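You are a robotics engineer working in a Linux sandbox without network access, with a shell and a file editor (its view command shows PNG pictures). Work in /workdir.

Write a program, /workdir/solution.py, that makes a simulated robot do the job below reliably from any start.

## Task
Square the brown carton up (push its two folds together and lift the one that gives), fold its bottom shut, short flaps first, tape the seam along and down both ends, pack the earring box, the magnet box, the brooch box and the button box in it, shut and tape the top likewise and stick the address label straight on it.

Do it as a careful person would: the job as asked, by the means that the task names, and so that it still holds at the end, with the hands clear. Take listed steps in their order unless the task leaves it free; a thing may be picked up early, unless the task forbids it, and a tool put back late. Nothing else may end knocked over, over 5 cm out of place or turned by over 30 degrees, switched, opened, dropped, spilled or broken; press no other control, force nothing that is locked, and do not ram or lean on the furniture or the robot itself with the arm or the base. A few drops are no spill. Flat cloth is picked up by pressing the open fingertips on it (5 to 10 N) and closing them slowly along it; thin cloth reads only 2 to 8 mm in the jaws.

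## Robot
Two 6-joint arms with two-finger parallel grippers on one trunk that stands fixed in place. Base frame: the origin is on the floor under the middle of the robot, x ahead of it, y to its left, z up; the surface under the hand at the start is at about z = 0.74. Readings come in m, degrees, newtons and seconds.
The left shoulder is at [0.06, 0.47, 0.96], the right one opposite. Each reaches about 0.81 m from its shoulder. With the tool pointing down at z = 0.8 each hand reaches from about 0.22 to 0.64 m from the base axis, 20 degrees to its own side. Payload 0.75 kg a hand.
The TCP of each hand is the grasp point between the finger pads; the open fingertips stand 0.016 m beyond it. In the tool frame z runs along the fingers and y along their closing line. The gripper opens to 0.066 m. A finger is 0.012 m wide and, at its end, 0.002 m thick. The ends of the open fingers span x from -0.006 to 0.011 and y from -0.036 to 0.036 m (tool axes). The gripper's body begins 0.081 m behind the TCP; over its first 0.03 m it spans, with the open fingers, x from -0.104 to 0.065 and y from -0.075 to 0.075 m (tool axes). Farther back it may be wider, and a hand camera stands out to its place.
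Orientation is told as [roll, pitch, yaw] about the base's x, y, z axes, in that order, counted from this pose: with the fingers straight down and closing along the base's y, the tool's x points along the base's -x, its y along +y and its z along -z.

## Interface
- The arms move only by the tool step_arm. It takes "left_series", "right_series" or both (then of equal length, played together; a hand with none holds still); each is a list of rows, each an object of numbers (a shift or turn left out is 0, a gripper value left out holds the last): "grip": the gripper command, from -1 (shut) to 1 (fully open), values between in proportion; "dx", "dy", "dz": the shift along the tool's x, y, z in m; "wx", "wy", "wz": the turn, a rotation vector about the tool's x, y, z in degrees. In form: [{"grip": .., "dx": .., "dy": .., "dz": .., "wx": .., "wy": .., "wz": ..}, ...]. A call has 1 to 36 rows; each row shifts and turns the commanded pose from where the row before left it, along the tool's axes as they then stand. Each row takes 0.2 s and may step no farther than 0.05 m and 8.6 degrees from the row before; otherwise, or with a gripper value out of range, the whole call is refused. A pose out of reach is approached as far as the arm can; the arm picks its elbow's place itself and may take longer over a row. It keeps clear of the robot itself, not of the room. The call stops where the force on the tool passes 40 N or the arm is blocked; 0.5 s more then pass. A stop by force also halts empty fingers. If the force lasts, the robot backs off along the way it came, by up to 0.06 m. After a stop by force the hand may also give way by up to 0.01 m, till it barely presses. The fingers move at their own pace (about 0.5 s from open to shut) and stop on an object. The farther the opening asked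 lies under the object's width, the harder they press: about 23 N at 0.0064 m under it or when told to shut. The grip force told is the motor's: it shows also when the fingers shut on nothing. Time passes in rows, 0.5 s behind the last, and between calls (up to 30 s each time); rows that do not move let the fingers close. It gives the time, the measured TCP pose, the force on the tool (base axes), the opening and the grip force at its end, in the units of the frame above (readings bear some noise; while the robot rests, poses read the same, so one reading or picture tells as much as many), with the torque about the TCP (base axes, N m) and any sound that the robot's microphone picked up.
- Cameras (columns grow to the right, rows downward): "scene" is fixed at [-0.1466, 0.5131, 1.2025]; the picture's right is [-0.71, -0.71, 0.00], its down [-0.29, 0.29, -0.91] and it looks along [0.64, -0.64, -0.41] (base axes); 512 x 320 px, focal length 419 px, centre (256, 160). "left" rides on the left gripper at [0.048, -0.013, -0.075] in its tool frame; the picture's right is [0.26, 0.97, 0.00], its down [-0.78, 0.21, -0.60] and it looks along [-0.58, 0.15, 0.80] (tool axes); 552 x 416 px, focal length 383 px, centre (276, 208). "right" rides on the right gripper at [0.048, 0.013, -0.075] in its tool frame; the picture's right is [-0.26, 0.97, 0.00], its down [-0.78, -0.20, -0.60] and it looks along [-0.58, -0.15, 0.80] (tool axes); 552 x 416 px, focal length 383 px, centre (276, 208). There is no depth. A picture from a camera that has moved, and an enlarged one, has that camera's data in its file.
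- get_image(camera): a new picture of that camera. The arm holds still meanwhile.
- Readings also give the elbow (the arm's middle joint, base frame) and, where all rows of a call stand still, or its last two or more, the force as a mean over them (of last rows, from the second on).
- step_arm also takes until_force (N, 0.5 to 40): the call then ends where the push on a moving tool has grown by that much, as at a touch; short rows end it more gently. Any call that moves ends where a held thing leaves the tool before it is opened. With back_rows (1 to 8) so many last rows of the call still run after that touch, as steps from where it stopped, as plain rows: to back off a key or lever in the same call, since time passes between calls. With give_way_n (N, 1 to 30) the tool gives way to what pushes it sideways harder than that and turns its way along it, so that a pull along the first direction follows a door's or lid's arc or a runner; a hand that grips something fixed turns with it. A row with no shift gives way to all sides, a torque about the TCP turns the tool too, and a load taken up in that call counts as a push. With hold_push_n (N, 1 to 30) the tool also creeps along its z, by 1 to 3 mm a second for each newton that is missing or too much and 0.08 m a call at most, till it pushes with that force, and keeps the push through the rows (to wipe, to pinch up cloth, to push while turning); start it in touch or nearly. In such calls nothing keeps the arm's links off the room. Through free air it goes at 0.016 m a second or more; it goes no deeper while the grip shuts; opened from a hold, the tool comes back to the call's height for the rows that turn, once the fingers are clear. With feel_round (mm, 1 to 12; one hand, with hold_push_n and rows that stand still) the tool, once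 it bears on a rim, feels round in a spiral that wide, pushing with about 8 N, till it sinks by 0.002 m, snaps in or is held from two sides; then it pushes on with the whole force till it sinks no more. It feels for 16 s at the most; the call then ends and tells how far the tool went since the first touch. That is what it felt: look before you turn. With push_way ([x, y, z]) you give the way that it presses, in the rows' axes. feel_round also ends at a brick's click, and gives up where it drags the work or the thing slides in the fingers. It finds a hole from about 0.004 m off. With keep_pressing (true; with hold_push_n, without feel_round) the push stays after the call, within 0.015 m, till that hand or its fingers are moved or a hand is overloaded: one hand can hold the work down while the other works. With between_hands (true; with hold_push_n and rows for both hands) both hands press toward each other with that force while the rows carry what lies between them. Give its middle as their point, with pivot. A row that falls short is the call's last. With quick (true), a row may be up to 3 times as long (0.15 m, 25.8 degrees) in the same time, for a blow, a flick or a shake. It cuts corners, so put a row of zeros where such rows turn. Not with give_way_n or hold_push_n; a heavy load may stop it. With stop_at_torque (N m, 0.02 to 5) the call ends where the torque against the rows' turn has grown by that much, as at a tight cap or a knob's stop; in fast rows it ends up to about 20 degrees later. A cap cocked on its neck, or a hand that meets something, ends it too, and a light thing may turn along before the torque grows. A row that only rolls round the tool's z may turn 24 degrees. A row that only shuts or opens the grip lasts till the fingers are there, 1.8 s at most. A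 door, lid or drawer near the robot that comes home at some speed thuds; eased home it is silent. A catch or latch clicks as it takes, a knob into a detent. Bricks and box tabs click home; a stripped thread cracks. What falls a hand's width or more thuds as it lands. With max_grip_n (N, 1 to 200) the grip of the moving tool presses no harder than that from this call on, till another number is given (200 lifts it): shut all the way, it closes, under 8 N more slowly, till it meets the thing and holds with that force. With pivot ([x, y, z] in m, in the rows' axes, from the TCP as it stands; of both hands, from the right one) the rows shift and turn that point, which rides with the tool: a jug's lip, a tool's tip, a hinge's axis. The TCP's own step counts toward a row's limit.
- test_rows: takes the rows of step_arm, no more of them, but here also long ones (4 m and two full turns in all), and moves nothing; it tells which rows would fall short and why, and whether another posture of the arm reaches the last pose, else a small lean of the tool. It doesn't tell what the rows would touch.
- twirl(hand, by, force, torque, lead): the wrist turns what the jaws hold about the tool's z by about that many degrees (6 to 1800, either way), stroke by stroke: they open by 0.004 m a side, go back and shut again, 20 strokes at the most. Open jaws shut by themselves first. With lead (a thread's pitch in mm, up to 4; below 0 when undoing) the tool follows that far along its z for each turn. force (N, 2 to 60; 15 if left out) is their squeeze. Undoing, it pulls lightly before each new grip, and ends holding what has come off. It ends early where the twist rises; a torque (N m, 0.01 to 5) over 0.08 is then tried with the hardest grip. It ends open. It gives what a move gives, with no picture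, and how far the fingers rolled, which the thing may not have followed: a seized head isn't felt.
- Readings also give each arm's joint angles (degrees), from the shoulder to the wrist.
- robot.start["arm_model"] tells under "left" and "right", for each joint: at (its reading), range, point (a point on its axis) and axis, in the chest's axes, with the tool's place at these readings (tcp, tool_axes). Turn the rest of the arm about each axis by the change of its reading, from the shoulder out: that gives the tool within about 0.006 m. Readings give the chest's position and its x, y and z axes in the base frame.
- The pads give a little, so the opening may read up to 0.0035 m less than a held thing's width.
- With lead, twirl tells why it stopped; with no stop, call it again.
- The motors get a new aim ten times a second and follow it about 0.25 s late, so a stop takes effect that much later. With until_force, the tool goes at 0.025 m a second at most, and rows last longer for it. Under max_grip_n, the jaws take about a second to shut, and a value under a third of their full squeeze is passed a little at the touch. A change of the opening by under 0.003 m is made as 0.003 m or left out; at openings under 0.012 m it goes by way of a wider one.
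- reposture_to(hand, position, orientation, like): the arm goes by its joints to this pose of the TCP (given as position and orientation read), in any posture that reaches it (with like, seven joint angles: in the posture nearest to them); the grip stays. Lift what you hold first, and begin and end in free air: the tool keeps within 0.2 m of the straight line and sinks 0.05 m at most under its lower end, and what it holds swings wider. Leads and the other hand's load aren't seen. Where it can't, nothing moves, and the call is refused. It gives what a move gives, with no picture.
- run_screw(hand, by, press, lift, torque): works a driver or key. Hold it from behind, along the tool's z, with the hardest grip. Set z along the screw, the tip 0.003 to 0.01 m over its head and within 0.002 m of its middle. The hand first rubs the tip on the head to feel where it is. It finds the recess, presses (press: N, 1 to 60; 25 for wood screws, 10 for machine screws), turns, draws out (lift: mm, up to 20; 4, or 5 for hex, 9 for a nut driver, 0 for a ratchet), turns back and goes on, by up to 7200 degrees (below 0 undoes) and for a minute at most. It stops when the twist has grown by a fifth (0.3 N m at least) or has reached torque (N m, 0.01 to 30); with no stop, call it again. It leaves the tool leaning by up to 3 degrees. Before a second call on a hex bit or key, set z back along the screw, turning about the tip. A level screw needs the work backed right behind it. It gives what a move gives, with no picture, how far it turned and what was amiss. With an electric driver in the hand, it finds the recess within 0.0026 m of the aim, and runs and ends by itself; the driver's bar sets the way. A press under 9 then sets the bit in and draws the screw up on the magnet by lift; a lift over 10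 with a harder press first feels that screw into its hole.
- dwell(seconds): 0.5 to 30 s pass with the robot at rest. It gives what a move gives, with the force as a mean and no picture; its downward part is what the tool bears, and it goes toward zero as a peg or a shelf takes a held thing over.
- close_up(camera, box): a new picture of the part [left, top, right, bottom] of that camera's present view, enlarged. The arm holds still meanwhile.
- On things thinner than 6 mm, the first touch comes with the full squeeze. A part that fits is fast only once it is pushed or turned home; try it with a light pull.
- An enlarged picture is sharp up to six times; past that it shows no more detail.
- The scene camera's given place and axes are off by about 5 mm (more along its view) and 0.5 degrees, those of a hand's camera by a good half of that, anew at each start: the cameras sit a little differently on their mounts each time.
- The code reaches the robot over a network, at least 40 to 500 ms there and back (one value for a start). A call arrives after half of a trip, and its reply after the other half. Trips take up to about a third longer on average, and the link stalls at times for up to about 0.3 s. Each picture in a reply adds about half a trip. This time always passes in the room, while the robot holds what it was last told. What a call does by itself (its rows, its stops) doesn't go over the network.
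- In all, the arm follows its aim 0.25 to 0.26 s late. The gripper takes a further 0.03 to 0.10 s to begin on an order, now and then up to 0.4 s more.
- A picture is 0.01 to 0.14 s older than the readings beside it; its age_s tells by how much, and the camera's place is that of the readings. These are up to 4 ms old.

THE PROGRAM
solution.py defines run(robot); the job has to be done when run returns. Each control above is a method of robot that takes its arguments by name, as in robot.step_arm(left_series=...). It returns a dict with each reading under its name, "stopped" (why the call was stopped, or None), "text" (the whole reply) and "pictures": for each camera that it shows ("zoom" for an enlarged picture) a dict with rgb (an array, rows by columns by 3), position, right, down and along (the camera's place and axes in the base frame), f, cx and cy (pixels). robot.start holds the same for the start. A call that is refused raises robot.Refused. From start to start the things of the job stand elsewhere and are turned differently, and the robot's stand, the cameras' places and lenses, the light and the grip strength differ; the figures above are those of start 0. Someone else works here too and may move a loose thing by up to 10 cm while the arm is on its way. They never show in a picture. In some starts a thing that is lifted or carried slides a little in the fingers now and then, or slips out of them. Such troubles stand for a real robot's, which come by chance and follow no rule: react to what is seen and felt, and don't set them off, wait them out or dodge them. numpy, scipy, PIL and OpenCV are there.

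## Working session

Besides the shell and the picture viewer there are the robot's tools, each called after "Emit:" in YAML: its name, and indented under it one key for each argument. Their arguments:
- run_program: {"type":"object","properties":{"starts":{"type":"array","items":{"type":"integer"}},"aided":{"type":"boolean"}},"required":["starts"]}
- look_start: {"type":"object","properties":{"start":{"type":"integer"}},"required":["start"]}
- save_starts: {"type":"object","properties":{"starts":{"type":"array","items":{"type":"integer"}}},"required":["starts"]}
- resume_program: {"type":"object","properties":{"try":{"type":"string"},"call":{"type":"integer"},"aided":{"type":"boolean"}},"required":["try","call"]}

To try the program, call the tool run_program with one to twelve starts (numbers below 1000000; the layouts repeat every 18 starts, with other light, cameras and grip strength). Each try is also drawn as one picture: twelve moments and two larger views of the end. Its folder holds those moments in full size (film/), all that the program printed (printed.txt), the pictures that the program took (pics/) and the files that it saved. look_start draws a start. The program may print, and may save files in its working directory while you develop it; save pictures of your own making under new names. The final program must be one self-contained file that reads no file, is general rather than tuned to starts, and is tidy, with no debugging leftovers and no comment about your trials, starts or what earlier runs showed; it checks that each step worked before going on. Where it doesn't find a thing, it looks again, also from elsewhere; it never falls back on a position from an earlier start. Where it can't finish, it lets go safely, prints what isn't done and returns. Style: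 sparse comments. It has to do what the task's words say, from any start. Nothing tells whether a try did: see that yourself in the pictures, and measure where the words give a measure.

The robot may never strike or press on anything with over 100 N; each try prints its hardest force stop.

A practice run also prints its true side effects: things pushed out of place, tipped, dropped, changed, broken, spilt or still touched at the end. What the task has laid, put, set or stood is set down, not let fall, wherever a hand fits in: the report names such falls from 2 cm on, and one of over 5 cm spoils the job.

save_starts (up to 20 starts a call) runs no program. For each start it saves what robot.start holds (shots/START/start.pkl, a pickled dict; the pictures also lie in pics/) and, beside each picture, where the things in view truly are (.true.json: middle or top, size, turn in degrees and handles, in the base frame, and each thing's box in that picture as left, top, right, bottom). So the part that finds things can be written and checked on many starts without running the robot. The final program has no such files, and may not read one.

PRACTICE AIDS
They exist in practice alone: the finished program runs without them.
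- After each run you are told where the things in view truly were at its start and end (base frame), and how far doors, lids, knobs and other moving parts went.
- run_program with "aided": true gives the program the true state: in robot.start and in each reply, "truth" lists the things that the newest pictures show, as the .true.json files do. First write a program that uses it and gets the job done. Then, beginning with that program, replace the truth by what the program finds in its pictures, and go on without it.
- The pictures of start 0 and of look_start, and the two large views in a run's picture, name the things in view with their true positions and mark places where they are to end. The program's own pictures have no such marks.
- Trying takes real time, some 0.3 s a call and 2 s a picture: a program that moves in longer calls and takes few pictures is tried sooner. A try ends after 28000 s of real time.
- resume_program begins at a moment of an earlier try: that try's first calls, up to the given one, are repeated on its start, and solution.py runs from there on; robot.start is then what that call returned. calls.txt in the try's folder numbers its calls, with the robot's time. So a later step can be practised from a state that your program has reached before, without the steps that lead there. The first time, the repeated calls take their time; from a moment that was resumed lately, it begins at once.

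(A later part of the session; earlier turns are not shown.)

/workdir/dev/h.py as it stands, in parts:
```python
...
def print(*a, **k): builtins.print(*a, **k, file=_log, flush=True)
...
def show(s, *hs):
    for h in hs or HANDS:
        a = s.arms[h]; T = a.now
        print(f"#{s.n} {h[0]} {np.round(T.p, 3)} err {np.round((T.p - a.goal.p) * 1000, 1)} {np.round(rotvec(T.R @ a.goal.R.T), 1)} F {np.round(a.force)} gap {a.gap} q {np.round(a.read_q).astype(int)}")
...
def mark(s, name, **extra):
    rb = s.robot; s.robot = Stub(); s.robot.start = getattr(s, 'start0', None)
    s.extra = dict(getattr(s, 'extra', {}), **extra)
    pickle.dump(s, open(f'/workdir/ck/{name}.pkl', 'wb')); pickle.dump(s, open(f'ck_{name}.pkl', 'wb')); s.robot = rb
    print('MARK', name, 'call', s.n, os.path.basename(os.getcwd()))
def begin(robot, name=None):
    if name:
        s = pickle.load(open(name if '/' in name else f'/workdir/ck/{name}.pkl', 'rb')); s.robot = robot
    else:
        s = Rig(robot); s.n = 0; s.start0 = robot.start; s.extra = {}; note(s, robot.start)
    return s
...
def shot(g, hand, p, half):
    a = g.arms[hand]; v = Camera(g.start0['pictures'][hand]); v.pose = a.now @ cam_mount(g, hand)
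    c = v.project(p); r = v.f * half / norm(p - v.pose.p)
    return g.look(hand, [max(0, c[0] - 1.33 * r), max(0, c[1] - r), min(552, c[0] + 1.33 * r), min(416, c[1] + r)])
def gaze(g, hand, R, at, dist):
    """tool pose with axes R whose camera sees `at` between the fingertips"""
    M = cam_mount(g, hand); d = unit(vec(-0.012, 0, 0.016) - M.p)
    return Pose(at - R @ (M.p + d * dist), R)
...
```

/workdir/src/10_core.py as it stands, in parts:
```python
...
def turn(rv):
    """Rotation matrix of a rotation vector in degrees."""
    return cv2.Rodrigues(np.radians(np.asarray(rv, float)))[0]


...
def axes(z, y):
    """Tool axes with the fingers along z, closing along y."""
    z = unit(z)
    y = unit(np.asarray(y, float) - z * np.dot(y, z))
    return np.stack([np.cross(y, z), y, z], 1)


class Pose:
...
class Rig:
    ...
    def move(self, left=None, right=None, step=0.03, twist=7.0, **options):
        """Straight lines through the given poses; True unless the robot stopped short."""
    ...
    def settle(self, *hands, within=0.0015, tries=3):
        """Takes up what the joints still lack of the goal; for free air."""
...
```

```bash
cd /workdir; cat src/10_core.py
```

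```text
"""Erects a flat carton, tapes its bottom, packs four boxes, tapes its top and labels it."""
import cv2
import numpy as np
from scipy import ndimage, sparse
from scipy.optimize import least_squares
from scipy.sparse.linalg import spsolve
from scipy.spatial.transform import Rotation

X, Y, Z = np.eye(3)
TABLE = 0.74
HANDS = ('left', 'right')
DOWN = np.diag([-1.0, 1.0, -1.0])


class Trouble(Exception):
    pass


def vec(*v):
    return np.array(v, float)


def unit(v):
    return np.asarray(v, float) / np.linalg.norm(v)


def norm(v):
    return float(np.linalg.norm(v))


def wrap(deg, period=360.0):
    return (deg + period / 2) % period - period / 2


def turn(rv):
    """Rotation matrix of a rotation vector in degrees."""
    return cv2.Rodrigues(np.radians(np.asarray(rv, float)))[0]


def rotvec(R):
    return Rotation.from_matrix(R).as_rotvec(degrees=True)


def rpy(roll, pitch, yaw):
    return turn(Z * yaw) @ turn(Y * pitch) @ turn(X * roll) @ DOWN


def heading(v):
    return float(np.degrees(np.arctan2(v[1], v[0])))


def axes(z, y):
    """Tool axes with the fingers along z, closing along y."""
    z = unit(z)
    y = unit(np.asarray(y, float) - z * np.dot(y, z))
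    return np.stack([np.cross(y, z), y, z], 1)


class Pose:
    def __init__(self, p, R=None):
        self.p = np.array(p, float)
        self.R = np.eye(3) if R is None else np.array(R, float)

    def __matmul__(self, other):
        if isinstance(other, Pose):
            return Pose(self.p + self.R @ other.p, self.R @ other.R)
        return np.asarray(other) @ self.R.T + self.p

    def __add__(self, shift):
        return Pose(self.p + shift, self.R)

    @property
    def inv(self):
        return Pose(-self.R.T @ self.p, self.R.T)

    def about(self, point, rv):
        R = turn(rv)
        return Pose(point + R @ (self.p - point), R @ self.R)

    def toward(self, other, share):
        return Pose(self.p + (other.p - self.p) * share, self.R @ turn(rotvec(self.R.T @ other.R) * share))

    def apart(self, other):
        return norm(other.p - self.p), norm(rotvec(self.R.T @ other.R))


class Camera:
    """A picture and the place it was taken from."""

    def __init__(self, picture):
        self.rgb = np.ascontiguousarray(picture['rgb'])
        R = np.stack([picture[k] for k in ('right', 'down', 'along')], 1)
        self.pose = Pose(picture['position'], Rotation.from_matrix(R).as_matrix())
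        self.f = float(picture['f'])
        self.centre = vec(picture['cx'], picture['cy']) - 0.5
        self.size = vec(self.rgb.shape[1], self.rgb.shape[0])
        self.clear = np.ones(self.rgb.shape[:2], bool)

    def project(self, points):
        d = (np.asarray(points) - self.pose.p) @ self.pose.R
        return self.centre + self.f * d[..., :2] / np.maximum(d[..., 2:], 1e-3)

    def rays(self, pixels):
        d = (np.asarray(pixels, float) - self.centre) / self.f
        return np.concatenate([d, np.ones_like(d[..., :1])], -1) @ self.pose.R.T

    def hit(self, pixels, level, normal=Z):
        r = self.rays(pixels)
        return self.pose.p + r * ((level - self.pose.p @ normal) / (r @ normal))[..., None]


class Arm:
    """Kinematics of one arm, its calibration and the state of its command."""
    UPPER, FORE, HAND, CRANK = 0.3059, 0.3, 0.2, 11.31
    LOW = vec(-170, -100, 6, -170, -101, -171)
    HIGH = vec(170, 67, 174, 170, 122, 171)
    FRICTION = vec(0.13, 0.82, 0.36, 0.13, 0.16, 0.2)
    SAG = vec(0, 1.55, 2.0, 10.0, 4.5, 0)

    def __init__(self, name, model):
        self.name = name
        self.side = 1 if name == 'left' else -1
        self.shoulder = vec(*model['point'][1]) + vec(0, 0, 0.96)
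        self.signs = vec(-self.side, 1, 1, -self.side, 1, -self.side)
        self.offset = np.zeros(6)
        self.mount = Pose(np.zeros(3))
        self.bias = np.zeros(6)
        self.drift = np.zeros(6)
        self.command = self.goal = self.q = self.read = self.read_q = None
        self.gap = 0.066

    def chain(self, q):
        """Tool pose, joint axes and a point on each axis."""
        R = turn(Z * q[0])
        elbow = self.shoulder + R @ turn(Y * (q[1] + self.CRANK)) @ (self.UPPER * Z)
        fore = R @ turn(Y * (q[1] + q[2] - 90))
        wrist = elbow + self.FORE * fore[:, 0]
        rolled = fore @ turn(X * q[3])
        bent = rolled @ turn(Y * q[4])
        tool = bent @ turn(X * q[5]) @ turn(Y * 90)
        directions = np.array([Z, R[:, 1], R[:, 1], fore[:, 0], rolled[:, 1], bent[:, 0]])
        points = np.array([self.shoulder, self.shoulder, elbow, wrist, wrist, wrist])
        return Pose(wrist + self.HAND * tool[:, 2], tool), directions, points

    def forward(self, q):
        return self.chain(q)[0]

    def inverse(self, pose, near):
        w = pose.p - self.HAND * pose.R[:, 2] - self.shoulder
        a, b = self.UPPER, self.FORE
        d = min(norm(w), a + b - 1e-6)
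        lift = np.degrees(np.arctan2(w[2], np.hypot(w[0], w[1])) + np.arccos((a * a + d * d - b * b) / (2 * a * d)))
        slope = lift - 180 + np.degrees(np.arccos((a * a + b * b - d * d) / (2 * a * b)))
        q = vec(heading(w), 90 - lift - self.CRANK, lift + self.CRANK - slope, 0, 0, 0)
        M = (turn(Z * q[0]) @ turn(Y * -slope)).T @ pose.R @ turn(Y * -90)
        wrist = np.degrees([np.arctan2(M[1, 0], -M[2, 0]), np.arccos(np.clip(M[0, 0], -1, 1)), np.arctan2(M[0, 1], M[0, 2])])
        options = [near[3:] + wrap(v - near[3:]) for v in (wrist, vec(wrist[0] + 180, -wrist[1], wrist[2] + 180))]
        q[3:] = min(options, key=lambda v: norm(v - near[3:]))
        return q

    def margin(self, q):
        """Degrees left before a joint limit or the stretched elbow."""
        r = q - self.offset
        return float(min((r - self.LOW).min(), (self.HIGH - r).min(), q[2] - self.CRANK - 12))

    def motor_aim(self, q, drift):
        """The pose to command so that the sagging, sticking joints arrive at q."""
        tool, directions, points = self.chain(q)
        lever = lambda j, p: np.cross(p - points[j], -Z) @ directions[j]
        hand = tool.p - 0.11 * tool.R[:, 2]
        load = vec(0, 0.4 * lever(1, points[2]) + 0.6 * lever(1, points[3]), 0.4 * lever(2, points[3]), 0, 0, 0)
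        load += [0.7 * lever(j, hand) for j in range(6)]
        return self.forward(q - self.offset - self.SAG * load + self.FRICTION * drift + self.bias)

    def take(self, reading):
        self.read = Pose(reading[self.name + '_position'], rpy(*reading[self.name + '_orientation']))
        near = np.delete(reading[self.name + '_joint angles'], 2) * self.signs
        self.read_q = self.inverse(self.read, near)
        self.gap = reading[self.name + '_finger_gap']
        self.force = vec(*reading[self.name + '_force'])

    @property
    def now(self):
        return self.forward(self.read_q + self.offset)

    def rebase(self):
        self.q = self.read_q + self.offset
        self.goal = self.forward(self.q)

    def true_camera(self, pose, read_q):
        return self.forward(read_q + self.offset) @ self.forward(read_q).inv @ pose @ self.mount


class Rig:
    """Both arms and the cameras, in calibrated coordinates."""

    def __init__(self, robot):
        self.robot = robot
        self.arms = {h: Arm(h, robot.start['arm_model'][h]) for h in HANDS}
        self.left, self.right = self.arms['left'], self.arms['right']
        self.scene = Camera(robot.start['pictures']['scene'])
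        self.take(robot.start)
        for arm in self.arms.values():
            arm.rebase()
            arm.command = arm.read

    def take(self, reading):
        self.reading = reading
        for arm in self.arms.values():
            arm.take(reading)

    def call(self, name, **arguments):
        reply = getattr(self.robot, name)(**arguments)
        if 'left_position' in reply:
            self.take(reply)
        return reply

    def look(self, name, box=None):
        if box is None:
            view = Camera(self.call('get_image', camera=name)['pictures'][name])
        else:
            view = Camera(self.call('close_up', camera=name, box=[int(b) for b in box])['pictures']['zoom'])
        view.name, view.told = name, view.pose
        if name == 'scene':
            view.pose = self.scene.pose
        else:
            arm = self.arms[name]
            view.read_q, view.gap = arm.read_q, arm.gap
            view.pose = arm.true_camera(view.told, view.read_q)
        return view

    def reposture(self, hand, q):
        """Goes by the joints, which also pins the commanded pose down."""
        arm = self.arms[hand]
        arm.drift = np.sign(q - arm.q)
        aim = arm.motor_aim(q, arm.drift)
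        angles = Rotation.from_matrix(aim.R @ DOWN).as_euler('xyz', degrees=True)
        self.call('reposture_to', hand=hand, position=aim.p.tolist(), orientation=angles.tolist(),
                  like=np.insert((q - arm.offset) * arm.signs, 2, 0).tolist())
        arm.command, arm.q, arm.goal = aim, q.copy(), arm.forward(q)

    def move(self, left=None, right=None, step=0.03, twist=7.0, **options):
        """Straight lines through the given poses; True unless the robot stopped short."""
        ways = {h: w if isinstance(w, list) else [w] for h, w in zip(HANDS, (left, right)) if w is not None}
        tracks = {h: [] for h in ways}
        at = {h: self.arms[h].goal for h in ways}
        q = {h: self.arms[h].q for h in ways}
        for leg in zip(*ways.values()):
            spans = np.array([at[h].apart(to) for h, to in zip(ways, leg)]).max(0)
            n = max(1, int(np.ceil(max(spans[0] / step, spans[1] / twist) - 1e-6)))
            for h, to in zip(ways, leg):
                for k in range(1, n + 1):
                    q[h] = self.arms[h].inverse(at[h].toward(to, k / n), q[h])
                    tracks[h].append(q[h])
                at[h] = to
        return self.play(tracks, **options)

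    def swing(self, left=None, right=None, pace=6.5, **options):
        """Straight lines in joint space to the given joint angles."""
        ends = {h: q for h, q in zip(HANDS, (left, right)) if q is not None}
        n = max(1, int(np.ceil(max(np.abs(q - self.arms[h].q).max() for h, q in ends.items()) / pace)))
        return self.play({h: list(np.linspace(self.arms[h].q, q, n + 1)[1:]) for h, q in ends.items()}, **options)

    def play(self, tracks, grip=None, rest=0, **options):
        grips = grip if isinstance(grip, dict) else {h: grip for h in tracks}
        steps = {}
        for h, track in tracks.items():
            arm = self.arms[h]
            q, drift, steps[h] = arm.q, arm.drift, []
            for to in track + track[-1:] * rest:
                if arm.margin(to) < min(-2.0, arm.margin(q) - 0.01):
                    raise Trouble(f'a place is out of reach of the {h} arm')
                drift = np.clip(drift + (to - q) / 0.12, -1, 1)
                steps[h].append((to, drift, arm.motor_aim(to, drift)))
                q = to
        rows = {h: [] for h in tracks}
        last = {h: self.arms[h].command for h in tracks}
        for group in zip(*steps.values()):
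            spans = np.array([last[h].apart(s[2]) for h, s in zip(tracks, group)]).max(0)
            n = max(1, int(np.ceil(max(spans[0] / 0.048, spans[1] / 8.4))))
            for h, (q, drift, aim) in zip(tracks, group):
                rows[h] += [(q, drift, last[h].toward(aim, k / n)) for k in range(1, n + 1)]
                last[h] = aim
        for first in range(0, len(next(iter(rows.values()))), 36):
            series = {}
            for h in tracks:
                arm, series[h + '_series'] = self.arms[h], []
                for q, drift, aim in rows[h][first:first + 36]:
                    d = arm.command.inv @ aim
                    row = dict(zip(('dx', 'dy', 'dz', 'wx', 'wy', 'wz'), np.r_[d.p, rotvec(d.R)].tolist()))
                    if grips.get(h) is not None:
                        row['grip'] = float(grips[h])
                    series[h + '_series'].append(row)
                    arm.command, arm.q, arm.drift = aim, q, drift
                arm.goal = arm.forward(arm.q)
            reply = self.call('step_arm', **series, **options)
            if 'out of reach' in reply['text']:
                raise Trouble('a place is out of reach')
            if reply['stopped']:
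                for h in tracks:
                    arm = self.arms[h]
                    arm.command = arm.read
                    arm.rebase()
                return False
        return True

    def grip(self, hand, gap, rest=1, **options):
        value = np.clip(gap / 0.033 - 1, -1, 1)
        self.play({hand: [self.arms[hand].q]}, grip=value, rest=rest, **options)
        return self.arms[hand].gap

    def settle(self, *hands, within=0.0015, tries=3):
        """Takes up what the joints still lack of the goal; for free air."""
        for _ in range(tries):
            late = [h for h in hands if self.arms[h].now.apart(self.arms[h].goal)[0] > within
                    or self.arms[h].now.apart(self.arms[h].goal)[1] > within * 500]
            if not late:
                break
            for h in late:
                arm = self.arms[h]
                error = np.clip(arm.q - arm.read_q - arm.offset, -2, 2)
                back = (error * arm.drift < 0) & (np.abs(error) > 0.15)
                arm.bias = np.clip(arm.bias + np.where(error * arm.drift > 0, 0.9, 0.6 * back) * error, -3, 3)
                arm.drift = np.where(back | (error * arm.drift > 0), np.sign(error), arm.drift)
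            self.play({h: [self.arms[h].q] for h in late})
```

```bash
cd /workdir; cat src/20_calib.py; cat dev/h.py
```

```text
# ---------------------------------------------------------------- calibration

def features(view):
    grey = cv2.cvtColor(view.rgb, cv2.COLOR_RGB2GRAY)
    grey = cv2.convertScaleAbs(grey, alpha=200.0 / max(np.percentile(grey, 98), 20))
    points, marks = cv2.SIFT_create(1500, contrastThreshold=0.012).detectAndCompute(grey, view.clear.astype(np.uint8))
    if marks is None:
        return np.zeros((0, 2)), np.zeros((0, 128), np.float32)
    return np.array([k.pt for k in points]) - 0.25, np.sqrt(marks / (marks.sum(1, keepdims=True) + 1e-9))


def link_features(views, found, slack):
    """Tracks of features that look alike and whose rays meet within slack (radians)."""
    rays = [v.rays(f[0]) for v, f in zip(views, found)]
    rays = [r / np.linalg.norm(r, axis=1, keepdims=True) for r in rays]
    links = []
    for i, a in enumerate(views):
        for j, b in enumerate(views[:i]):
            base = b.pose.p - a.pose.p
            if min(len(rays[i]), len(rays[j])) < 2 or norm(base) < 0.01:
                continue
            cost = 2 - 2 * found[i][1] @ found[j][1].T
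            planes = np.cross(base, rays[i])
            planes /= np.linalg.norm(planes, axis=1, keepdims=True)
            cost[np.abs(planes @ rays[j].T) > slack] = 4
            best = cost.argmin(1)
            two = np.partition(cost, 1, axis=1)
            own = np.arange(len(best))
            good = (two[:, 0] < 0.55 * np.minimum(two[:, 1], 0.45)) & (cost.argmin(0)[best] == own)
            own, best = own[good], best[good]
            if slack > 0.02:
                if len(own) < 10:
                    continue
                flat = lambda v, px: (px - v.centre) / v.f
                kept = cv2.findEssentialMat(flat(a, found[i][0][own]), flat(b, found[j][0][best]), np.eye(3),
                                            cv2.RANSAC, 0.999, 1.2 / a.f)[1]
                if kept is None or kept.sum() < 10:
                    continue
                own, best = own[kept[:, 0] > 0], best[kept[:, 0] > 0]
            links += [((i, int(m)), (j, int(n))) for m, n in zip(own, best)]
    groups = {}
    for a, b in links:
        ga, gb = groups.setdefault(a, {a[0]: a[1]}), groups.setdefault(b, {b[0]: b[1]})
        if ga is not gb and not ga.keys() & gb.keys():
            ga.update(gb)
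            groups.update({item: ga for item in gb.items()})
    points, sightings = [], []
    for group in {id(g): g for g in groups.values()}.values():
        across = [np.eye(3) - np.outer(rays[i][k], rays[i][k]) for i, k in group.items()]
        if np.linalg.eigvalsh(sum(across))[0] < 0.01:
            continue
        p = np.linalg.solve(sum(across), sum(Q @ views[i].pose.p for Q, i in zip(across, group)))
        if TABLE - 0.08 < p[2] < 1.1 and 0.2 < p[0] < 1.0:
            sightings += [(i, len(points), *found[i][0][k]) for i, k in group.items()]
            points.append(p)
    return np.array(points), np.array(sightings)


def adjust(rig, views, points, sightings, blur):
    """Bundle adjustment of the joint offsets, the camera mounts and the scene camera."""
    which, point, pixels = sightings[:, 0].astype(int), sightings[:, 1].astype(int), sightings[:, 2:]
    focal = np.array([v.f for v in views])[which, None]
    centre = np.array([v.centre for v in views])[which]
    spread = np.r_[np.tile([1.0, 1.0, 1.0, 3.0, 3.0, 4.0] + [0.004] * 3 + [0.25] * 3, 2), [0.007] * 3, [0.5] * 3]
    scene_told = Camera(rig.robot.start['pictures']['scene']).pose

    def state():
        parts = [np.r_[a.offset, a.mount.p, rotvec(a.mount.R)] for a in rig.arms.values()]
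        d = scene_told.inv @ rig.scene.pose
        return np.r_[parts[0], parts[1], d.p, rotvec(d.R)]

    def apply(x):
        for arm, v in zip(rig.arms.values(), x[:24].reshape(2, 12)):
            arm.offset, arm.mount = v[:6].copy(), Pose(v[6:9], turn(v[9:]))
        rig.scene.pose = scene_told @ Pose(x[24:27], turn(x[27:]))
        for v in views:
            v.pose = rig.scene.pose if v.name == 'scene' else rig.arms[v.name].true_camera(v.told, v.read_q)

    x = state()
    for step in range(24):
        apply(x)
        moves = np.zeros((len(views), 6, 30))
        for v, m in zip(views, moves):
            first = {'left': 6, 'right': 18, 'scene': 24}[v.name]
            m[:3, first:first + 3], m[3:, first + 3:first + 6] = v.pose.R, np.radians(v.pose.R)
            if v.name != 'scene':
                arm = rig.arms[v.name]
                _, directions, pivots = arm.chain(v.read_q + arm.offset)
                m[:, first - 6:first] = np.radians(np.c_[np.cross(directions, v.pose.p - pivots), directions].T)
        R = np.array([v.pose.R for v in views])[which]
        d = points[point] - np.array([v.pose.p for v in views])[which]
        local = np.einsum('nji,nj->ni', R, d)
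        depth = np.maximum(local[:, 2:], 0.02)
        error = centre + focal * local[:, :2] / depth - pixels
        miss = np.linalg.norm(error, axis=1)
        scale = max(0.6, blur * 0.75 ** step)
        weight = (local[:, 2] > 0.03) / (1 + (miss / scale / 2) ** 2) / scale
        lens = np.zeros((len(d), 2, 3))
        lens[:, 0, 0] = lens[:, 1, 1] = 1
        lens[:, :, 2] = -local[:, :2] / depth
        by_point = np.einsum('nij,nkj->nik', lens * (focal / depth * weight[:, None])[:, :, None], R)
        by_rig = np.concatenate([-by_point, np.cross(by_point, d[:, None, :])], 2) @ moves[which]
        V = np.tile(np.eye(3) * 100.0, (len(points), 1, 1))
        W, g = np.zeros((len(points), 30, 3)), np.zeros((len(points), 3))
        r = error * weight[:, None]
        np.add.at(V, point, by_point.transpose(0, 2, 1) @ by_point)
        np.add.at(W, point, by_rig.transpose(0, 2, 1) @ by_point)
        np.add.at(g, point, np.einsum('nij,ni->nj', by_point, r))
        Vi = np.linalg.inv(V)
        J = by_rig.reshape(-1, 30)
        trust = 0.25
        H = trust * (J.T @ J - np.einsum('pik,pjk->ij', W @ Vi, W)) + np.diag(spread ** -2.0)
        b = trust * (J.T @ r.ravel() - np.einsum('pik,pk->i', W @ Vi, g)) + x / spread ** 2
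        dx = -np.linalg.solve(H, b)
        points = points - np.einsum('pij,pj->pi', Vi, g + dx @ W)
        x = x + dx
    apply(x)
    return points, miss, np.linalg.inv(H)


def calibrate(rig, views):
    """Returns the landmarks, how many sightings agree per view, and the uncertainty."""
    found = [features(v) for v in views]
    for slack, blur in ((0.17, 25.0), (0.012, 3.0), (0.005, 1.0)):
        points, sightings = link_features(views, found, slack)
        if len(points) < 30:
            raise Trouble('too little is seen to calibrate the arms')
        points, miss, covariance = adjust(rig, views, points, sightings, blur)
    good = sightings[miss < 1.2].astype(int)
    for arm in rig.arms.values():
        arm.rebase()
    return points[np.bincount(good[:, 1], minlength=len(points)) >= 3], np.bincount(good[:, 0], minlength=len(views)), covariance


SURVEY = {
    'left': [(-61, -18, 122, 22, 26, -78), (-60, -20, 142, 44, 29, -71), (-29, 29, 57, -16, 93, 16),
             (-27, 39, 61, -40, 102, 28), (-1, 31, 76, -54, 108, 58), (10, 11, 122, -57, 77, 19),
             (-39, -12, 125, -71, 22, -26), (-47, -7, 130, -17, 22, 39), (4, -18, 152, -77, 49, 75)],
    'right': [(24, 25, 75, 39, 87, 20), (-9, 16, 86, 63, 102, 3), (-44, -27, 119, 44, 80, -61),
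              (-34, -16, 128, 38, 83, -90), (24, -33, 151, 73, 23, -38), (51, 7, 93, 5, 71, -30),
              (46, 7, 75, -18, 97, -38), (60, 16, 59, -18, 108, 41), (67, -23, 126, -45, 38, 125)]}


def survey(rig):
    """Looks over the table from many postures and calibrates on what is seen."""
    for hand, arm in rig.arms.items():
        rig.reposture(hand, arm.inverse(Pose((0.33, 0.2 * arm.side, 1.07), DOWN), vec(0, 0, 90, 0, 90, 0)))
    views = []
    for left, right in zip(SURVEY['left'], SURVEY['right']):
        rig.swing(left=vec(*left), right=vec(*right), rest=2)
        views += [rig.look(h) for h in HANDS]
    views.append(rig.look('scene'))
    return views, calibrate(rig, views)
import sys, os, pickle, json, time, builtins, subprocess
sys.dont_write_bytecode = True
import glob, types
m = types.ModuleType('m'); sys.modules['m'] = m
_src = ''.join(open(f).read() for f in sorted(glob.glob('/workdir/src/*.py')))
import linecache; linecache.cache['m.py'] = (len(_src), None, _src.splitlines(True), 'm.py')
exec(compile(_src, 'm.py', 'exec'), m.__dict__)
from m import *
np.set_printoptions(precision=4, suppress=True, linewidth=200)
INRUN = '/runs/' in os.getcwd()
_log = open('log.txt', 'w') if INRUN else None
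def print(*a, **k): builtins.print(*a, **k, file=_log, flush=True)
m.print = print
_call = Rig.call
def call(s, name, **k):
    r = _call(s, name, **k); s.n = getattr(s, 'n', 0) + 1; note(s, r)
    if r.get('stopped'): print('   STOP', s.n, r['stopped'][:150])
    extra = [l for l in r['text'].split('\n') if not l.startswith(('clock', 'left_', 'right_', 'left joints', 'right joints', 'chest', 'stops so far', 'taken', 'stopped')) and 'times; it has' not in l]
    if extra: print('   TEXT', s.n, extra)
    return r
Rig.call = call
_look = Rig.look
def look(s, name, box=None):
    v = _look(s, name, box); v.truth = {k: t for k, t in s.truth.items() if t['n'] == s.n}; v.n = s.n
    if INRUN:
        os.makedirs('v', exist_ok=True); pickle.dump(v, open(f'v/{s.n:03d}_{name}.pkl', 'wb'))
    return v
Rig.look = look
def note(s, r):
    if not hasattr(s, 'truth'): s.truth = {}
    for t in r.get('truth') or []: s.truth[t['name'].replace('brown carton ', '')] = dict(t, n=getattr(s, 'n', 0))
def show(s, *hs):
    for h in hs or HANDS:
        a = s.arms[h]; T = a.now
        print(f"#{s.n} {h[0]} {np.round(T.p, 3)} err {np.round((T.p - a.goal.p) * 1000, 1)} {np.round(rotvec(T.R @ a.goal.R.T), 1)} F {np.round(a.force)} gap {a.gap} q {np.round(a.read_q).astype(int)}")
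def state(s, tag=''):
    T = s.truth; c = T.get('brown carton')
    out = f"   {tag}#{s.n} carton {c['centre']} yaw {c['yaw']} tilt {c['tilt']}{'' if c['n'] == s.n else ' OLD'} " if c else f'   {tag}'
    for n, t in sorted(T.items(), key=lambda kv: kv[0].split()[1:] + kv[0].split()[:1]):
        if 'now' in t and t['n'] == s.n: out += ''.join(w[0] for w in n.split()[:2]) + f"={t['now']:.0f} "
    print(out)
def zoom_at(s, p, half):
    c = s.scene; u, v = c.project(p); r = c.f * half / ((p - c.pose.p) @ c.pose.R[:, 2])
    return s.look('scene', [max(0, u - 1.6 * r), max(0, v - r), min(512, u + 1.6 * r), min(320, v + r)])
class Stub: pass
def mark(s, name, **extra):
    rb = s.robot; s.robot = Stub(); s.robot.start = getattr(s, 'start0', None)
    s.extra = dict(getattr(s, 'extra', {}), **extra)
    pickle.dump(s, open(f'/workdir/ck/{name}.pkl', 'wb')); pickle.dump(s, open(f'ck_{name}.pkl', 'wb')); s.robot = rb
    print('MARK', name, 'call', s.n, os.path.basename(os.getcwd()))
def begin(robot, name=None):
    if name:
        s = pickle.load(open(name if '/' in name else f'/workdir/ck/{name}.pkl', 'rb')); s.robot = robot
    else:
        s = Rig(robot); s.n = 0; s.start0 = robot.start; s.extra = {}; note(s, robot.start)
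    return s
def fresh():
    st = pickle.load(open('/workdir/shots/0/start.pkl', 'rb')); rb = Stub(); rb.start = st
    return Rig(rb)
def last(k=1): return subprocess.getoutput(f'/workdir/dev/L {k}')
def views(run=None):
    run = run or last()
    if '/' not in run: run = '/workdir/runs/' + run
    return {int(os.path.basename(f).split('_')[0]): pickle.load(open(f, 'rb')) for f in sorted(glob.glob(run + '/v/*.pkl'))}
def sheet(ims, cols=3, scale=1.0, out='/workdir/tmp/m.png', labels=None):
    from PIL import Image, ImageDraw
    L = []
    for i, a in enumerate(ims):
        lab = labels[i] if labels else ''
        if hasattr(a, 'rgb'): lab = lab or f'{getattr(a, "n", "")} {getattr(a, "name", "")}'; a = a.rgb
        im = Image.fromarray(a).convert('RGB'); im = im.resize((int(im.width * scale), int(im.height * scale)), Image.LANCZOS)
        ImageDraw.Draw(im).text((3, 3), lab, fill=(255, 255, 0)); L.append(im)
    w = max(i.width for i in L); rows = [L[i:i + cols] for i in range(0, len(L), cols)]; hs = [max(i.height for i in r) for r in rows]
    W = Image.new('RGB', (w * min(cols, len(L)), sum(hs)))
    for j, r in enumerate(rows):
        for i, im in enumerate(r): W.paste(im, (i * w, sum(hs[:j])))
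    W.save(out)
def up(v, k):
    w = Stub(); w.rgb = cv2.resize(cv2.convertScaleAbs(v.rgb, alpha=1.25), None, fx=k, fy=k, interpolation=cv2.INTER_CUBIC); w.v = v; w.k = k; w.n = getattr(v, 'n', ''); w.name = getattr(v, 'name', '')
    return w
def line(w, P, col=(255, 0, 0), closed=False):
    P = np.asarray(P)
    if (((P - w.v.pose.p) @ w.v.pose.R[:, 2]) < 0.005).any(): return
    uv = (w.v.project(P) + 0.5) * w.k - 0.5
    cv2.polylines(w.rgb, [np.round(np.clip(uv, -9000, 9000) * 16).astype(np.int32)], closed, col, 1, cv2.LINE_AA, 4)
def cuboid(w, T, lo, hi, col=(255, 0, 0)):
    for z in (lo[2], hi[2]): line(w, T @ np.array([[lo[0], lo[1], z], [hi[0], lo[1], z], [hi[0], hi[1], z], [lo[0], hi[1], z]]), col, True)
    for x in (lo[0], hi[0]):
        for y in (lo[1], hi[1]): line(w, T @ np.array([[x, y, lo[2]], [x, y, hi[2]]]), col)
def tpose(t): return Pose(t['centre'], turn(Z * t['yaw']))
def cam_mount(g, hand):
    a0 = Pose(g.start0[hand + '_position'], rpy(*g.start0[hand + '_orientation']))
    return a0.inv @ Camera(g.start0['pictures'][hand]).pose @ g.arms[hand].mount
def shot(g, hand, p, half):
    a = g.arms[hand]; v = Camera(g.start0['pictures'][hand]); v.pose = a.now @ cam_mount(g, hand)
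    c = v.project(p); r = v.f * half / norm(p - v.pose.p)
    return g.look(hand, [max(0, c[0] - 1.33 * r), max(0, c[1] - r), min(552, c[0] + 1.33 * r), min(416, c[1] + r)])
def gaze(g, hand, R, at, dist):
    """tool pose with axes R whose camera sees `at` between the fingertips"""
    M = cam_mount(g, hand); d = unit(vec(-0.012, 0, 0.016) - M.p)
    return Pose(at - R @ (M.p + d * dist), R)
def rect(v, T, z, x0, x1, y0, y1, res=0.0005, grid=0.02):
    xs = np.arange(x0, x1, res); ys = np.arange(y1, y0, -res)
    P = np.stack([*np.meshgrid(xs, ys), np.full((len(ys), len(xs)), z)], -1)
    uv = v.project(T @ P).astype(np.float32)
    im = cv2.remap(cv2.convertScaleAbs(v.rgb, alpha=1.25), uv[..., 0], uv[..., 1], cv2.INTER_LINEAR)
    if grid:
        for x in np.arange(np.ceil(x0 / grid), x1 / grid) * grid:
            c = int(round((x - x0) / res)); im[::3, min(c, im.shape[1] - 1)] = (0, 255, 255); cv2.putText(im, f'{x*1000:.0f}', (c + 1, 9), 0, 0.3, (255, 255, 0))
        for y in np.arange(np.ceil(y0 / grid), y1 / grid) * grid:
            c = int(round((y1 - y) / res)); im[min(c, im.shape[0] - 1), ::3] = (0, 255, 255); cv2.putText(im, f'{y*1000:.0f}', (0, c - 1), 0, 0.3, (255, 255, 0))
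    return im
```

View /workdir/start0/pics/000_scene.png

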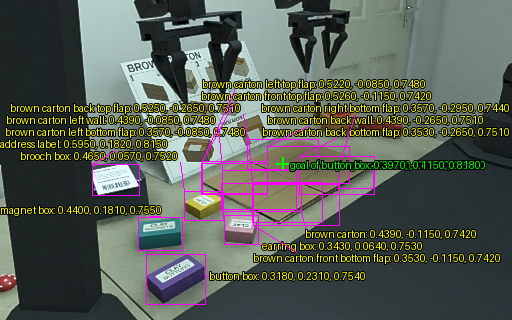

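```bash
cd /workdir; ls runs | tail -8; ls runs/024*/ runs/024*/v runs/024*/film; cat runs/024*/log.txt; cat dev/sv; cat start0/pics/000_scene.true.json 2>/dev/null | head -5; ls tmp
```

```text
017_start1
018_start1
019_start1
020_start1
021_start1
022_start1
023_start1
024_start1
runs/024_start1/:
calls.txt
ck_gun0.pkl
film
film.png
log.txt
pics
printed.txt
solution.py
v

runs/024_start1/film:
00_45s.png
01_58s.png
02_58s.png
03_63s.png
04_63s.png
05_69s.png
06_69s.png
07_79s.png
08_79s.png
09_80s.png
10_80s.png
11_80s.png

runs/024_start1/v:
037_right.pkl
039_right.pkl
041_right.pkl
043_right.pkl
044_scene.pkl
#35 r [ 0.452 -0.463  0.766] err [-0.1 -0.9 -1.3] [-0.1 -0.2 -0.2] F [ 2. -0.  5.] gap 0.0499 q [  0  29 111   3  39  -5]
0.0218 28.3
    {'centre': [0.496, -0.437, 0.769], 'size': [0.307, 0.125, 0.058], 'yaw': 7.0, 'tilt': 0, 'foot_top_z': [0.74, 0.798], 'handles': [[0.405, -0.466, 0.769]], 'n': 37} pred [ 0.4953 -0.4406  0.7698]
#38 r [ 0.447 -0.464  0.786] err [ -4.4  -1.5 -11. ] [-0.1  1.7 -0.4] F [ -0.  -1. -12.] gap 0.0218 q [  0  26 110   3  44  -5]
    {'centre': [0.493, -0.436, 0.784], 'size': [0.307, 0.125, 0.058], 'yaw': 8.0, 'tilt': 6, 'foot_top_z': [0.737, 0.831], 'handles': [[0.404, -0.467, 0.795]], 'n': 39} pred [ 0.4919 -0.4408  0.7896]
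#40 r [ 0.453 -0.465  0.957] err [  0.8  -2.9 -10.1] [-0.5  1.5 -0.7] F [  4.  -1. -11.] gap 0.0218 q [ 0 10 97  3 73 -5]
    {'centre': [0.496, -0.438, 0.927], 'size': [0.307, 0.125, 0.058], 'yaw': 7.0, 'tilt': 39, 'foot_top_z': [0.807, 1.047], 'handles': [[0.427, -0.464, 0.986]], 'n': 41} pred [ 0.4972 -0.4424  0.9606]
[ 0.4805 -0.095   1.0352] [[-0.2079  0.9781  0.    ]
 [ 0.      0.      1.    ]
 [ 0.9781  0.2079  0.    ]]
#42 r [ 0.482 -0.097  1.023] err [  1.5  -2.  -12.4] [-1.2  1.2  0.1] F [-1. -2.  1.] gap 0.0218 q [ 21  30  92 105  69  46]
    {'centre': [0.509, -0.065, 0.979], 'size': [0.307, 0.125, 0.058], 'yaw': 76.0, 'tilt': 125, 'foot_top_z': [0.828, 1.13], 'handles': [[0.479, -0.12, 1.05]], 'n': 43} pred [ 0.5075 -0.1028  0.9799]
MARK gun0 call 44 024_start1
#!/usr/bin/env python3
# sv [-r run] [-c cols] [-s scale] [n ...]   sheet of saved views (default last 6)
import sys; sys.path.insert(0,'/workdir/dev')
from h import *
a=sys.argv[1:];o={'-r':None,'-c':3,'-s':0.9}
while a and a[0] in o: o[a[0]]=a[1];a=a[2:]
V=views(o['-r']);ks=sorted(V)
sel=ks[int(a[0]):] if a and a[0][0]=='-' else ([int(x) for x in a] or ks[-6:])
print(ks[-30:]);sheet([V[k] for k in sel],int(o['-c']),float(o['-s']))
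ba_009_start12.pkl
ba_009_start7.pkl
m.png
s0.png
scenes0.png
scenes1.png
scenes2.png
```

```bash
cd /workdir; dev/sv -r 023_start1 -c 2 -s 0.95 -4
```

```text
[33, 35, 37, 39, 41, 43]
```

View /workdir/tmp/m.png

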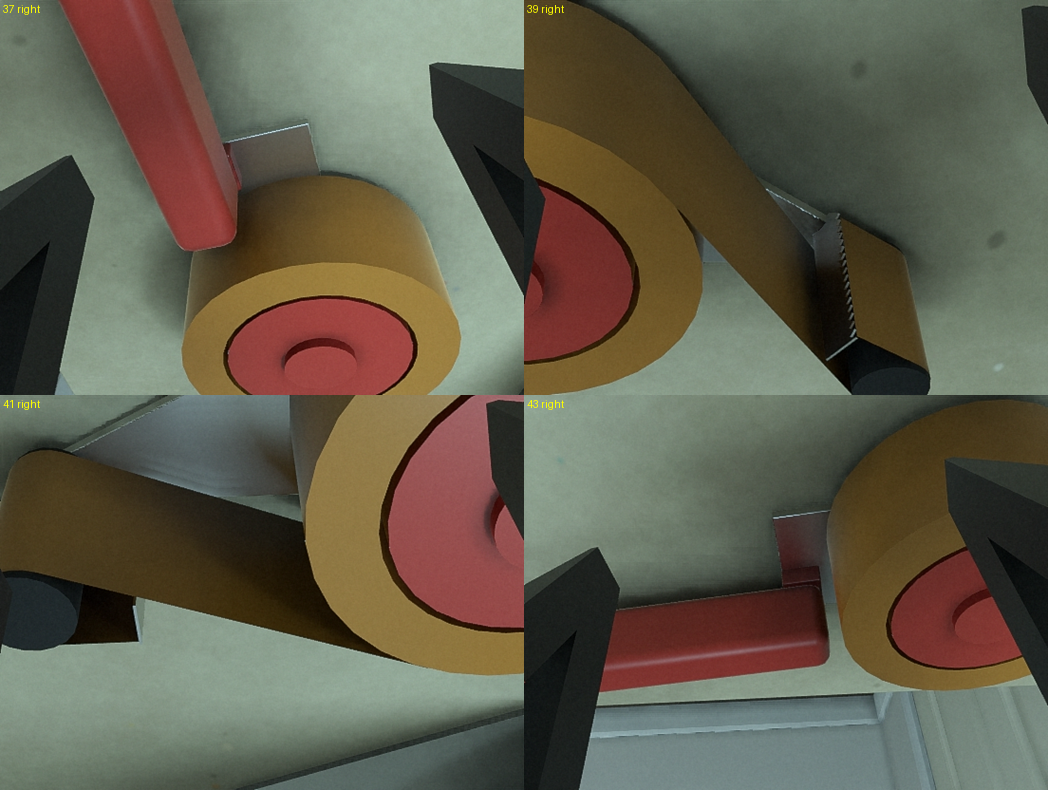

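```bash
cd /workdir; cat > solution.py <<'EOF'
import sys; sys.path.insert(0, '/workdir/dev')
from h import *
ROLLER = vec(0.134, -0.056, 0)
def gun(g, tag=''):
    t = g.truth['red tape gun']; G = g.right.now @ HOLD.inv
    print('  ', tag, t['centre'], t['yaw'], t['tilt'], t['foot_top_z'], t['handles'], 'pred', G.p, G @ vec(-0.094, -0.017, 0), 'roller', G @ ROLLER, [k for k in g.truth if 'tape' in k], g.truth['brown carton']['centre'])
HOLD = Pose((-0.047, -0.017, -0.005), turn(Y * -39) @ DOWN)
def use(p, E, d):
    a = np.radians(E); x = -d * np.cos(a) - Z * np.sin(a); z = np.cross(Z, d); R = np.stack([x, np.cross(z, x), z], 1)
    return Pose(p - R @ ROLLER, R) @ HOLD
def see(g, p):
    show(g, 'right'); shot(g, 'left', p, 0.1); gun(g)
def run(robot):
    g = begin(robot, 'gun0')
    p = vec(0.5, -0.18, 0.747 + 0.013)
    g.move(left=gaze(g, 'left', axes(vec(0.3, -0.8, -0.6), vec(1, 0.3, 0)), vec(0.45, -0.18, 0.78), 0.3), right=use(p + Z * 0.06, 70, -X), step=0.02, twist=5, rest=2)
    g.settle('right'); see(g, p + Z * 0.03)
    g.move(right=use(p + Z * 0.005, 70, -X), step=0.01, rest=2); see(g, p)
    g.move(right=use(p - Z * 0.005, 70, -X), step=0.003, rest=2); see(g, p)
    mark(g, 'gun1')
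    for k in range(1, 4):
        g.move(right=use(p - Z * 0.005 - X * 0.04 * k, 70, -X), step=0.008, rest=2); see(g, p - X * 0.02 * k)
    mark(g, 'gun2')
    g.move(right=use(p + Z * 0.04 - X * 0.12, 70, -X), step=0.008, rest=2); see(g, p - X * 0.06)
EOF
```

```text
(no output)
```

Emit:
resume_program:
  try: "024_start1"
  call: 44
  aided: true

```text
start 1: the program ran to its end; ended at 106 s after 17 calls; force stops 0; side effects: order gun is still touched; picture: runs/025_start1/film.png
truly, at the start (base frame, m): brown carton middle [0.426, -0.021, 0.742], turned -97.0 degrees; earring box middle [0.309, 0.33, 0.753], turned -161.0 degrees; brown carton inside top [0.384, -0.016, 0.818], turned -97.0 degrees; magnet box middle [0.36, 0.175, 0.755], turned -72.0 degrees; brooch box middle [0.467, 0.209, 0.752], turned 169.0 degrees; button box middle [0.445, 0.319, 0.754], turned 4.0 degrees; address label middle [0.567, 0.21, 0.815], turned -76.0 degrees; brown carton front bottom flap middle [0.34, -0.011, 0.742], turned to 0.0 degrees (shut 90.0, open 0.0); brown carton left bottom flap middle [0.348, 0.018, 0.748], turned to 0.0 degrees (shut 90.0, open 0.0); brown carton back bottom flap middle [0.323, -0.16, 0.751], turned to 0.0 degrees (shut 90.0, open 0.0); brown carton left wall middle [0.43, 0.009, 0.748], turned to 2.0 degrees (shut 90.0, open 0.0); brown carton back wall middle [0.409, -0.17, 0.751], turned to 178.0 degrees (shut 90.0, open 0.0); brown carton left top flap middle [0.511, -0.001, 0.748], turned to 0.0 degrees (shut 90.0, open 0.0); brown carton front top flap middle [0.512, -0.031, 0.742], turned to 0.0 degrees (shut 90.0, open 0.0); brown carton back top flap middle [0.495, -0.18, 0.751], turned to 0.0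 degrees (shut 90.0, open 0.0); carton leaflet middle [0.684, -0.096, 0.873], turned -101.0 degrees
truly, at the end (base frame, m): brown carton middle [0.426, -0.021, 0.742], turned -97.0 degrees; earring box middle [0.309, 0.33, 0.753], turned -161.0 degrees; magnet box middle [0.36, 0.175, 0.755], turned -72.0 degrees; brooch box middle [0.467, 0.209, 0.752], turned 169.0 degrees; button box middle [0.445, 0.319, 0.754], turned 4.0 degrees; address label middle [0.567, 0.21, 0.815], turned -76.0 degrees; brown carton left bottom flap middle [0.348, 0.018, 0.748], turned to 0.0 degrees (shut 90.0, open 0.0); brown carton front bottom flap middle [0.34, -0.011, 0.742], turned to -0.0 degrees (shut 90.0, open 0.0); red tape gun middle [0.391, -0.177, 0.942], turned -4.0 degrees; brown carton left wall middle [0.43, 0.009, 0.748], turned to 2.0 degrees (shut 90.0, open 0.0); brown carton left top flap middle [0.511, -0.001, 0.748], turned to 0.0 degrees (shut 90.0, open 0.0); brown carton front top flap middle [0.512, -0.031, 0.742], turned to 0.0 degrees (shut 90.0, open 0.0); brown carton back bottom flap middle [0.323, -0.16, 0.751], turned to 0.0 degrees (shut 90.0, open 0.0); brown carton back wall middle [0.409, -0.17, 0.751], turned to 178.0 degrees (shut 90.0, open 0.0); brown carton back top flap middle [0.495, -0.18, 0.751], turned to 0.4 degrees (shut 90.0, open 0.0); label feeder middle [0.593, 0.217, 0.777], turned -76.0 degrees
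truly, parts that move: brown carton front bottom flap turns from 90 (shut) to 0 (open) degrees: 0 at the start, 0 to 0 on the way, -0 at the end; brown carton left bottom flap turns from 90 (shut) to 0 (open) degrees: 0 at the start, 0 to 0 on the way, 0 at the end; brown carton back bottom flap turns from 90 (shut) to 0 (open) degrees: 0 at the start, 0 to 0 on the way, 0 at the end; brown carton left wall turns from 90 (shut) to 0 (open) degrees: 2 at the start, 2 to 2 on the way, 2 at the end; brown carton back wall turns from 90 (shut) to 0 (open) degrees: 178 at the start, 178 to 178 on the way, 178 at the end; brown carton left top flap turns from 90 (shut) to 0 (open) degrees: 0 at the start, 0 to 0 on the way, 0 at the end; brown carton front top flap turns from 90 (shut) to 0 (open) degrees: 0 at the start, 0 to 0 on the way, 0 at the end; brown carton back top flap turns from 90 (shut) to 0 (open) degrees: 0 at the start, 0 to 0.5 on the way, 0.4 at the end
```

```bash
cd /workdir; cat $(dev/L)/log.txt; dev/sv -c 3 -s 0.75 -7
```

```text
#48 r [ 0.476 -0.176  1.005] err [ 1.3 -0.5  2. ] [ 0.  -0.5 -0.3] F [ 0. -1. -4.] gap 0.0218 q [ 20  12 101  65  46  66]
    [0.513, -0.177, 0.961] -5.0 88 [0.795, 1.128] [[0.464, -0.174, 1.043]] pred [ 0.5084 -0.1807  0.9674] [ 0.4595 -0.1805  1.0494] roller [ 0.5029 -0.1806  0.8222] ['red tape gun'] [0.426, -0.021, 0.742]
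#50 r [ 0.476 -0.174  0.958] err [1.5 0.6 9.8] [ 0.4 -1.4 -0.2] F [ 1. -0.  2.] gap 0.0218 q [ 20  16 106  74  42  54]
    [0.513, -0.176, 0.914] -4.0 89 [0.748, 1.081] [[0.463, -0.173, 0.995]] pred [ 0.5092 -0.1792  0.9207] [ 0.4591 -0.1797  1.002 ] roller [ 0.506  -0.1781  0.7755] ['red tape gun'] [0.426, -0.021, 0.742]
#52 r [ 0.477 -0.173  0.956] err [ 2.4  1.6 18. ] [ 1.  -2.3  0.1] F [-4. -2.  9.] gap 0.0218 q [ 20  16 106  76  42  51]
    [0.515, -0.174, 0.913] -2.0 89 [0.747, 1.079] [[0.463, -0.173, 0.993]] pred [ 0.5108 -0.1777  0.9193] [ 0.4593 -0.1792  0.9998] roller [ 0.5099 -0.1752  0.7741] ['red tape gun'] [0.426, -0.021, 0.745]
MARK gun1 call 53 025_start1
#54 r [ 0.441 -0.176  0.956] err [ 6.1 -1.1 17.8] [ 0.9 -3.1  0.3] F [11.  3.  1.] gap 0.0218 q [ 21  11 115  80  40  47]
    [0.479, -0.177, 0.913] -2.0 89 [0.747, 1.08] [[0.426, -0.176, 0.993]] pred [ 0.475  -0.1804  0.9196] [ 0.4225 -0.1819  0.9994] roller [ 0.4759 -0.1782  0.7744] ['red tape gun'] [0.426, -0.021, 0.745]
#56 r [ 0.401 -0.175  0.956] err [ 6.5  0.1 17.7] [ 1.1 -3.2  0.3] F [10.  3.  2.] gap 0.0218 q [ 24   5 123  84  37  43]
    [0.44, -0.175, 0.913] -1.0 89 [0.747, 1.079] [[0.387, -0.175, 0.992]] pred [ 0.4354 -0.179   0.9196] [ 0.3828 -0.1808  0.9993] roller [ 0.4367 -0.1762  0.7744] ['red tape gun'] [0.426, -0.021, 0.745]
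#58 r [ 0.36  -0.175  0.956] err [ 5.   0.4 17.3] [ 1.1 -3.3  0.2] F [10.  3.  1.] gap 0.0218 q [ 28  -1 131  89  34  41]
    [0.398, -0.176, 0.913] -2.0 89 [0.747, 1.079] [[0.345, -0.175, 0.992]] pred [ 0.394  -0.1788  0.9191] [ 0.3412 -0.1805  0.9987] roller [ 0.3955 -0.1761  0.7739] ['red tape gun'] [0.426, -0.021, 0.745]
MARK gun2 call 59 025_start1
#60 r [ 0.354 -0.176  0.985] err [-0.4 -0.7  1.8] [ 0.2 -0.4  0.2] F [  1.   2. -12.] gap 0.0218 q [ 28  -5 128  75  36  58]
    [0.391, -0.177, 0.941] -4.0 88 [0.775, 1.108] [[0.342, -0.175, 1.023]] pred [ 0.3867 -0.1805  0.9471] [ 0.3381 -0.1809  1.0293] roller [ 0.3808 -0.18    0.8019] ['red tape gun'] [0.426, -0.021, 0.742]
[49, 51, 53, 55, 57, 59, 61]
```

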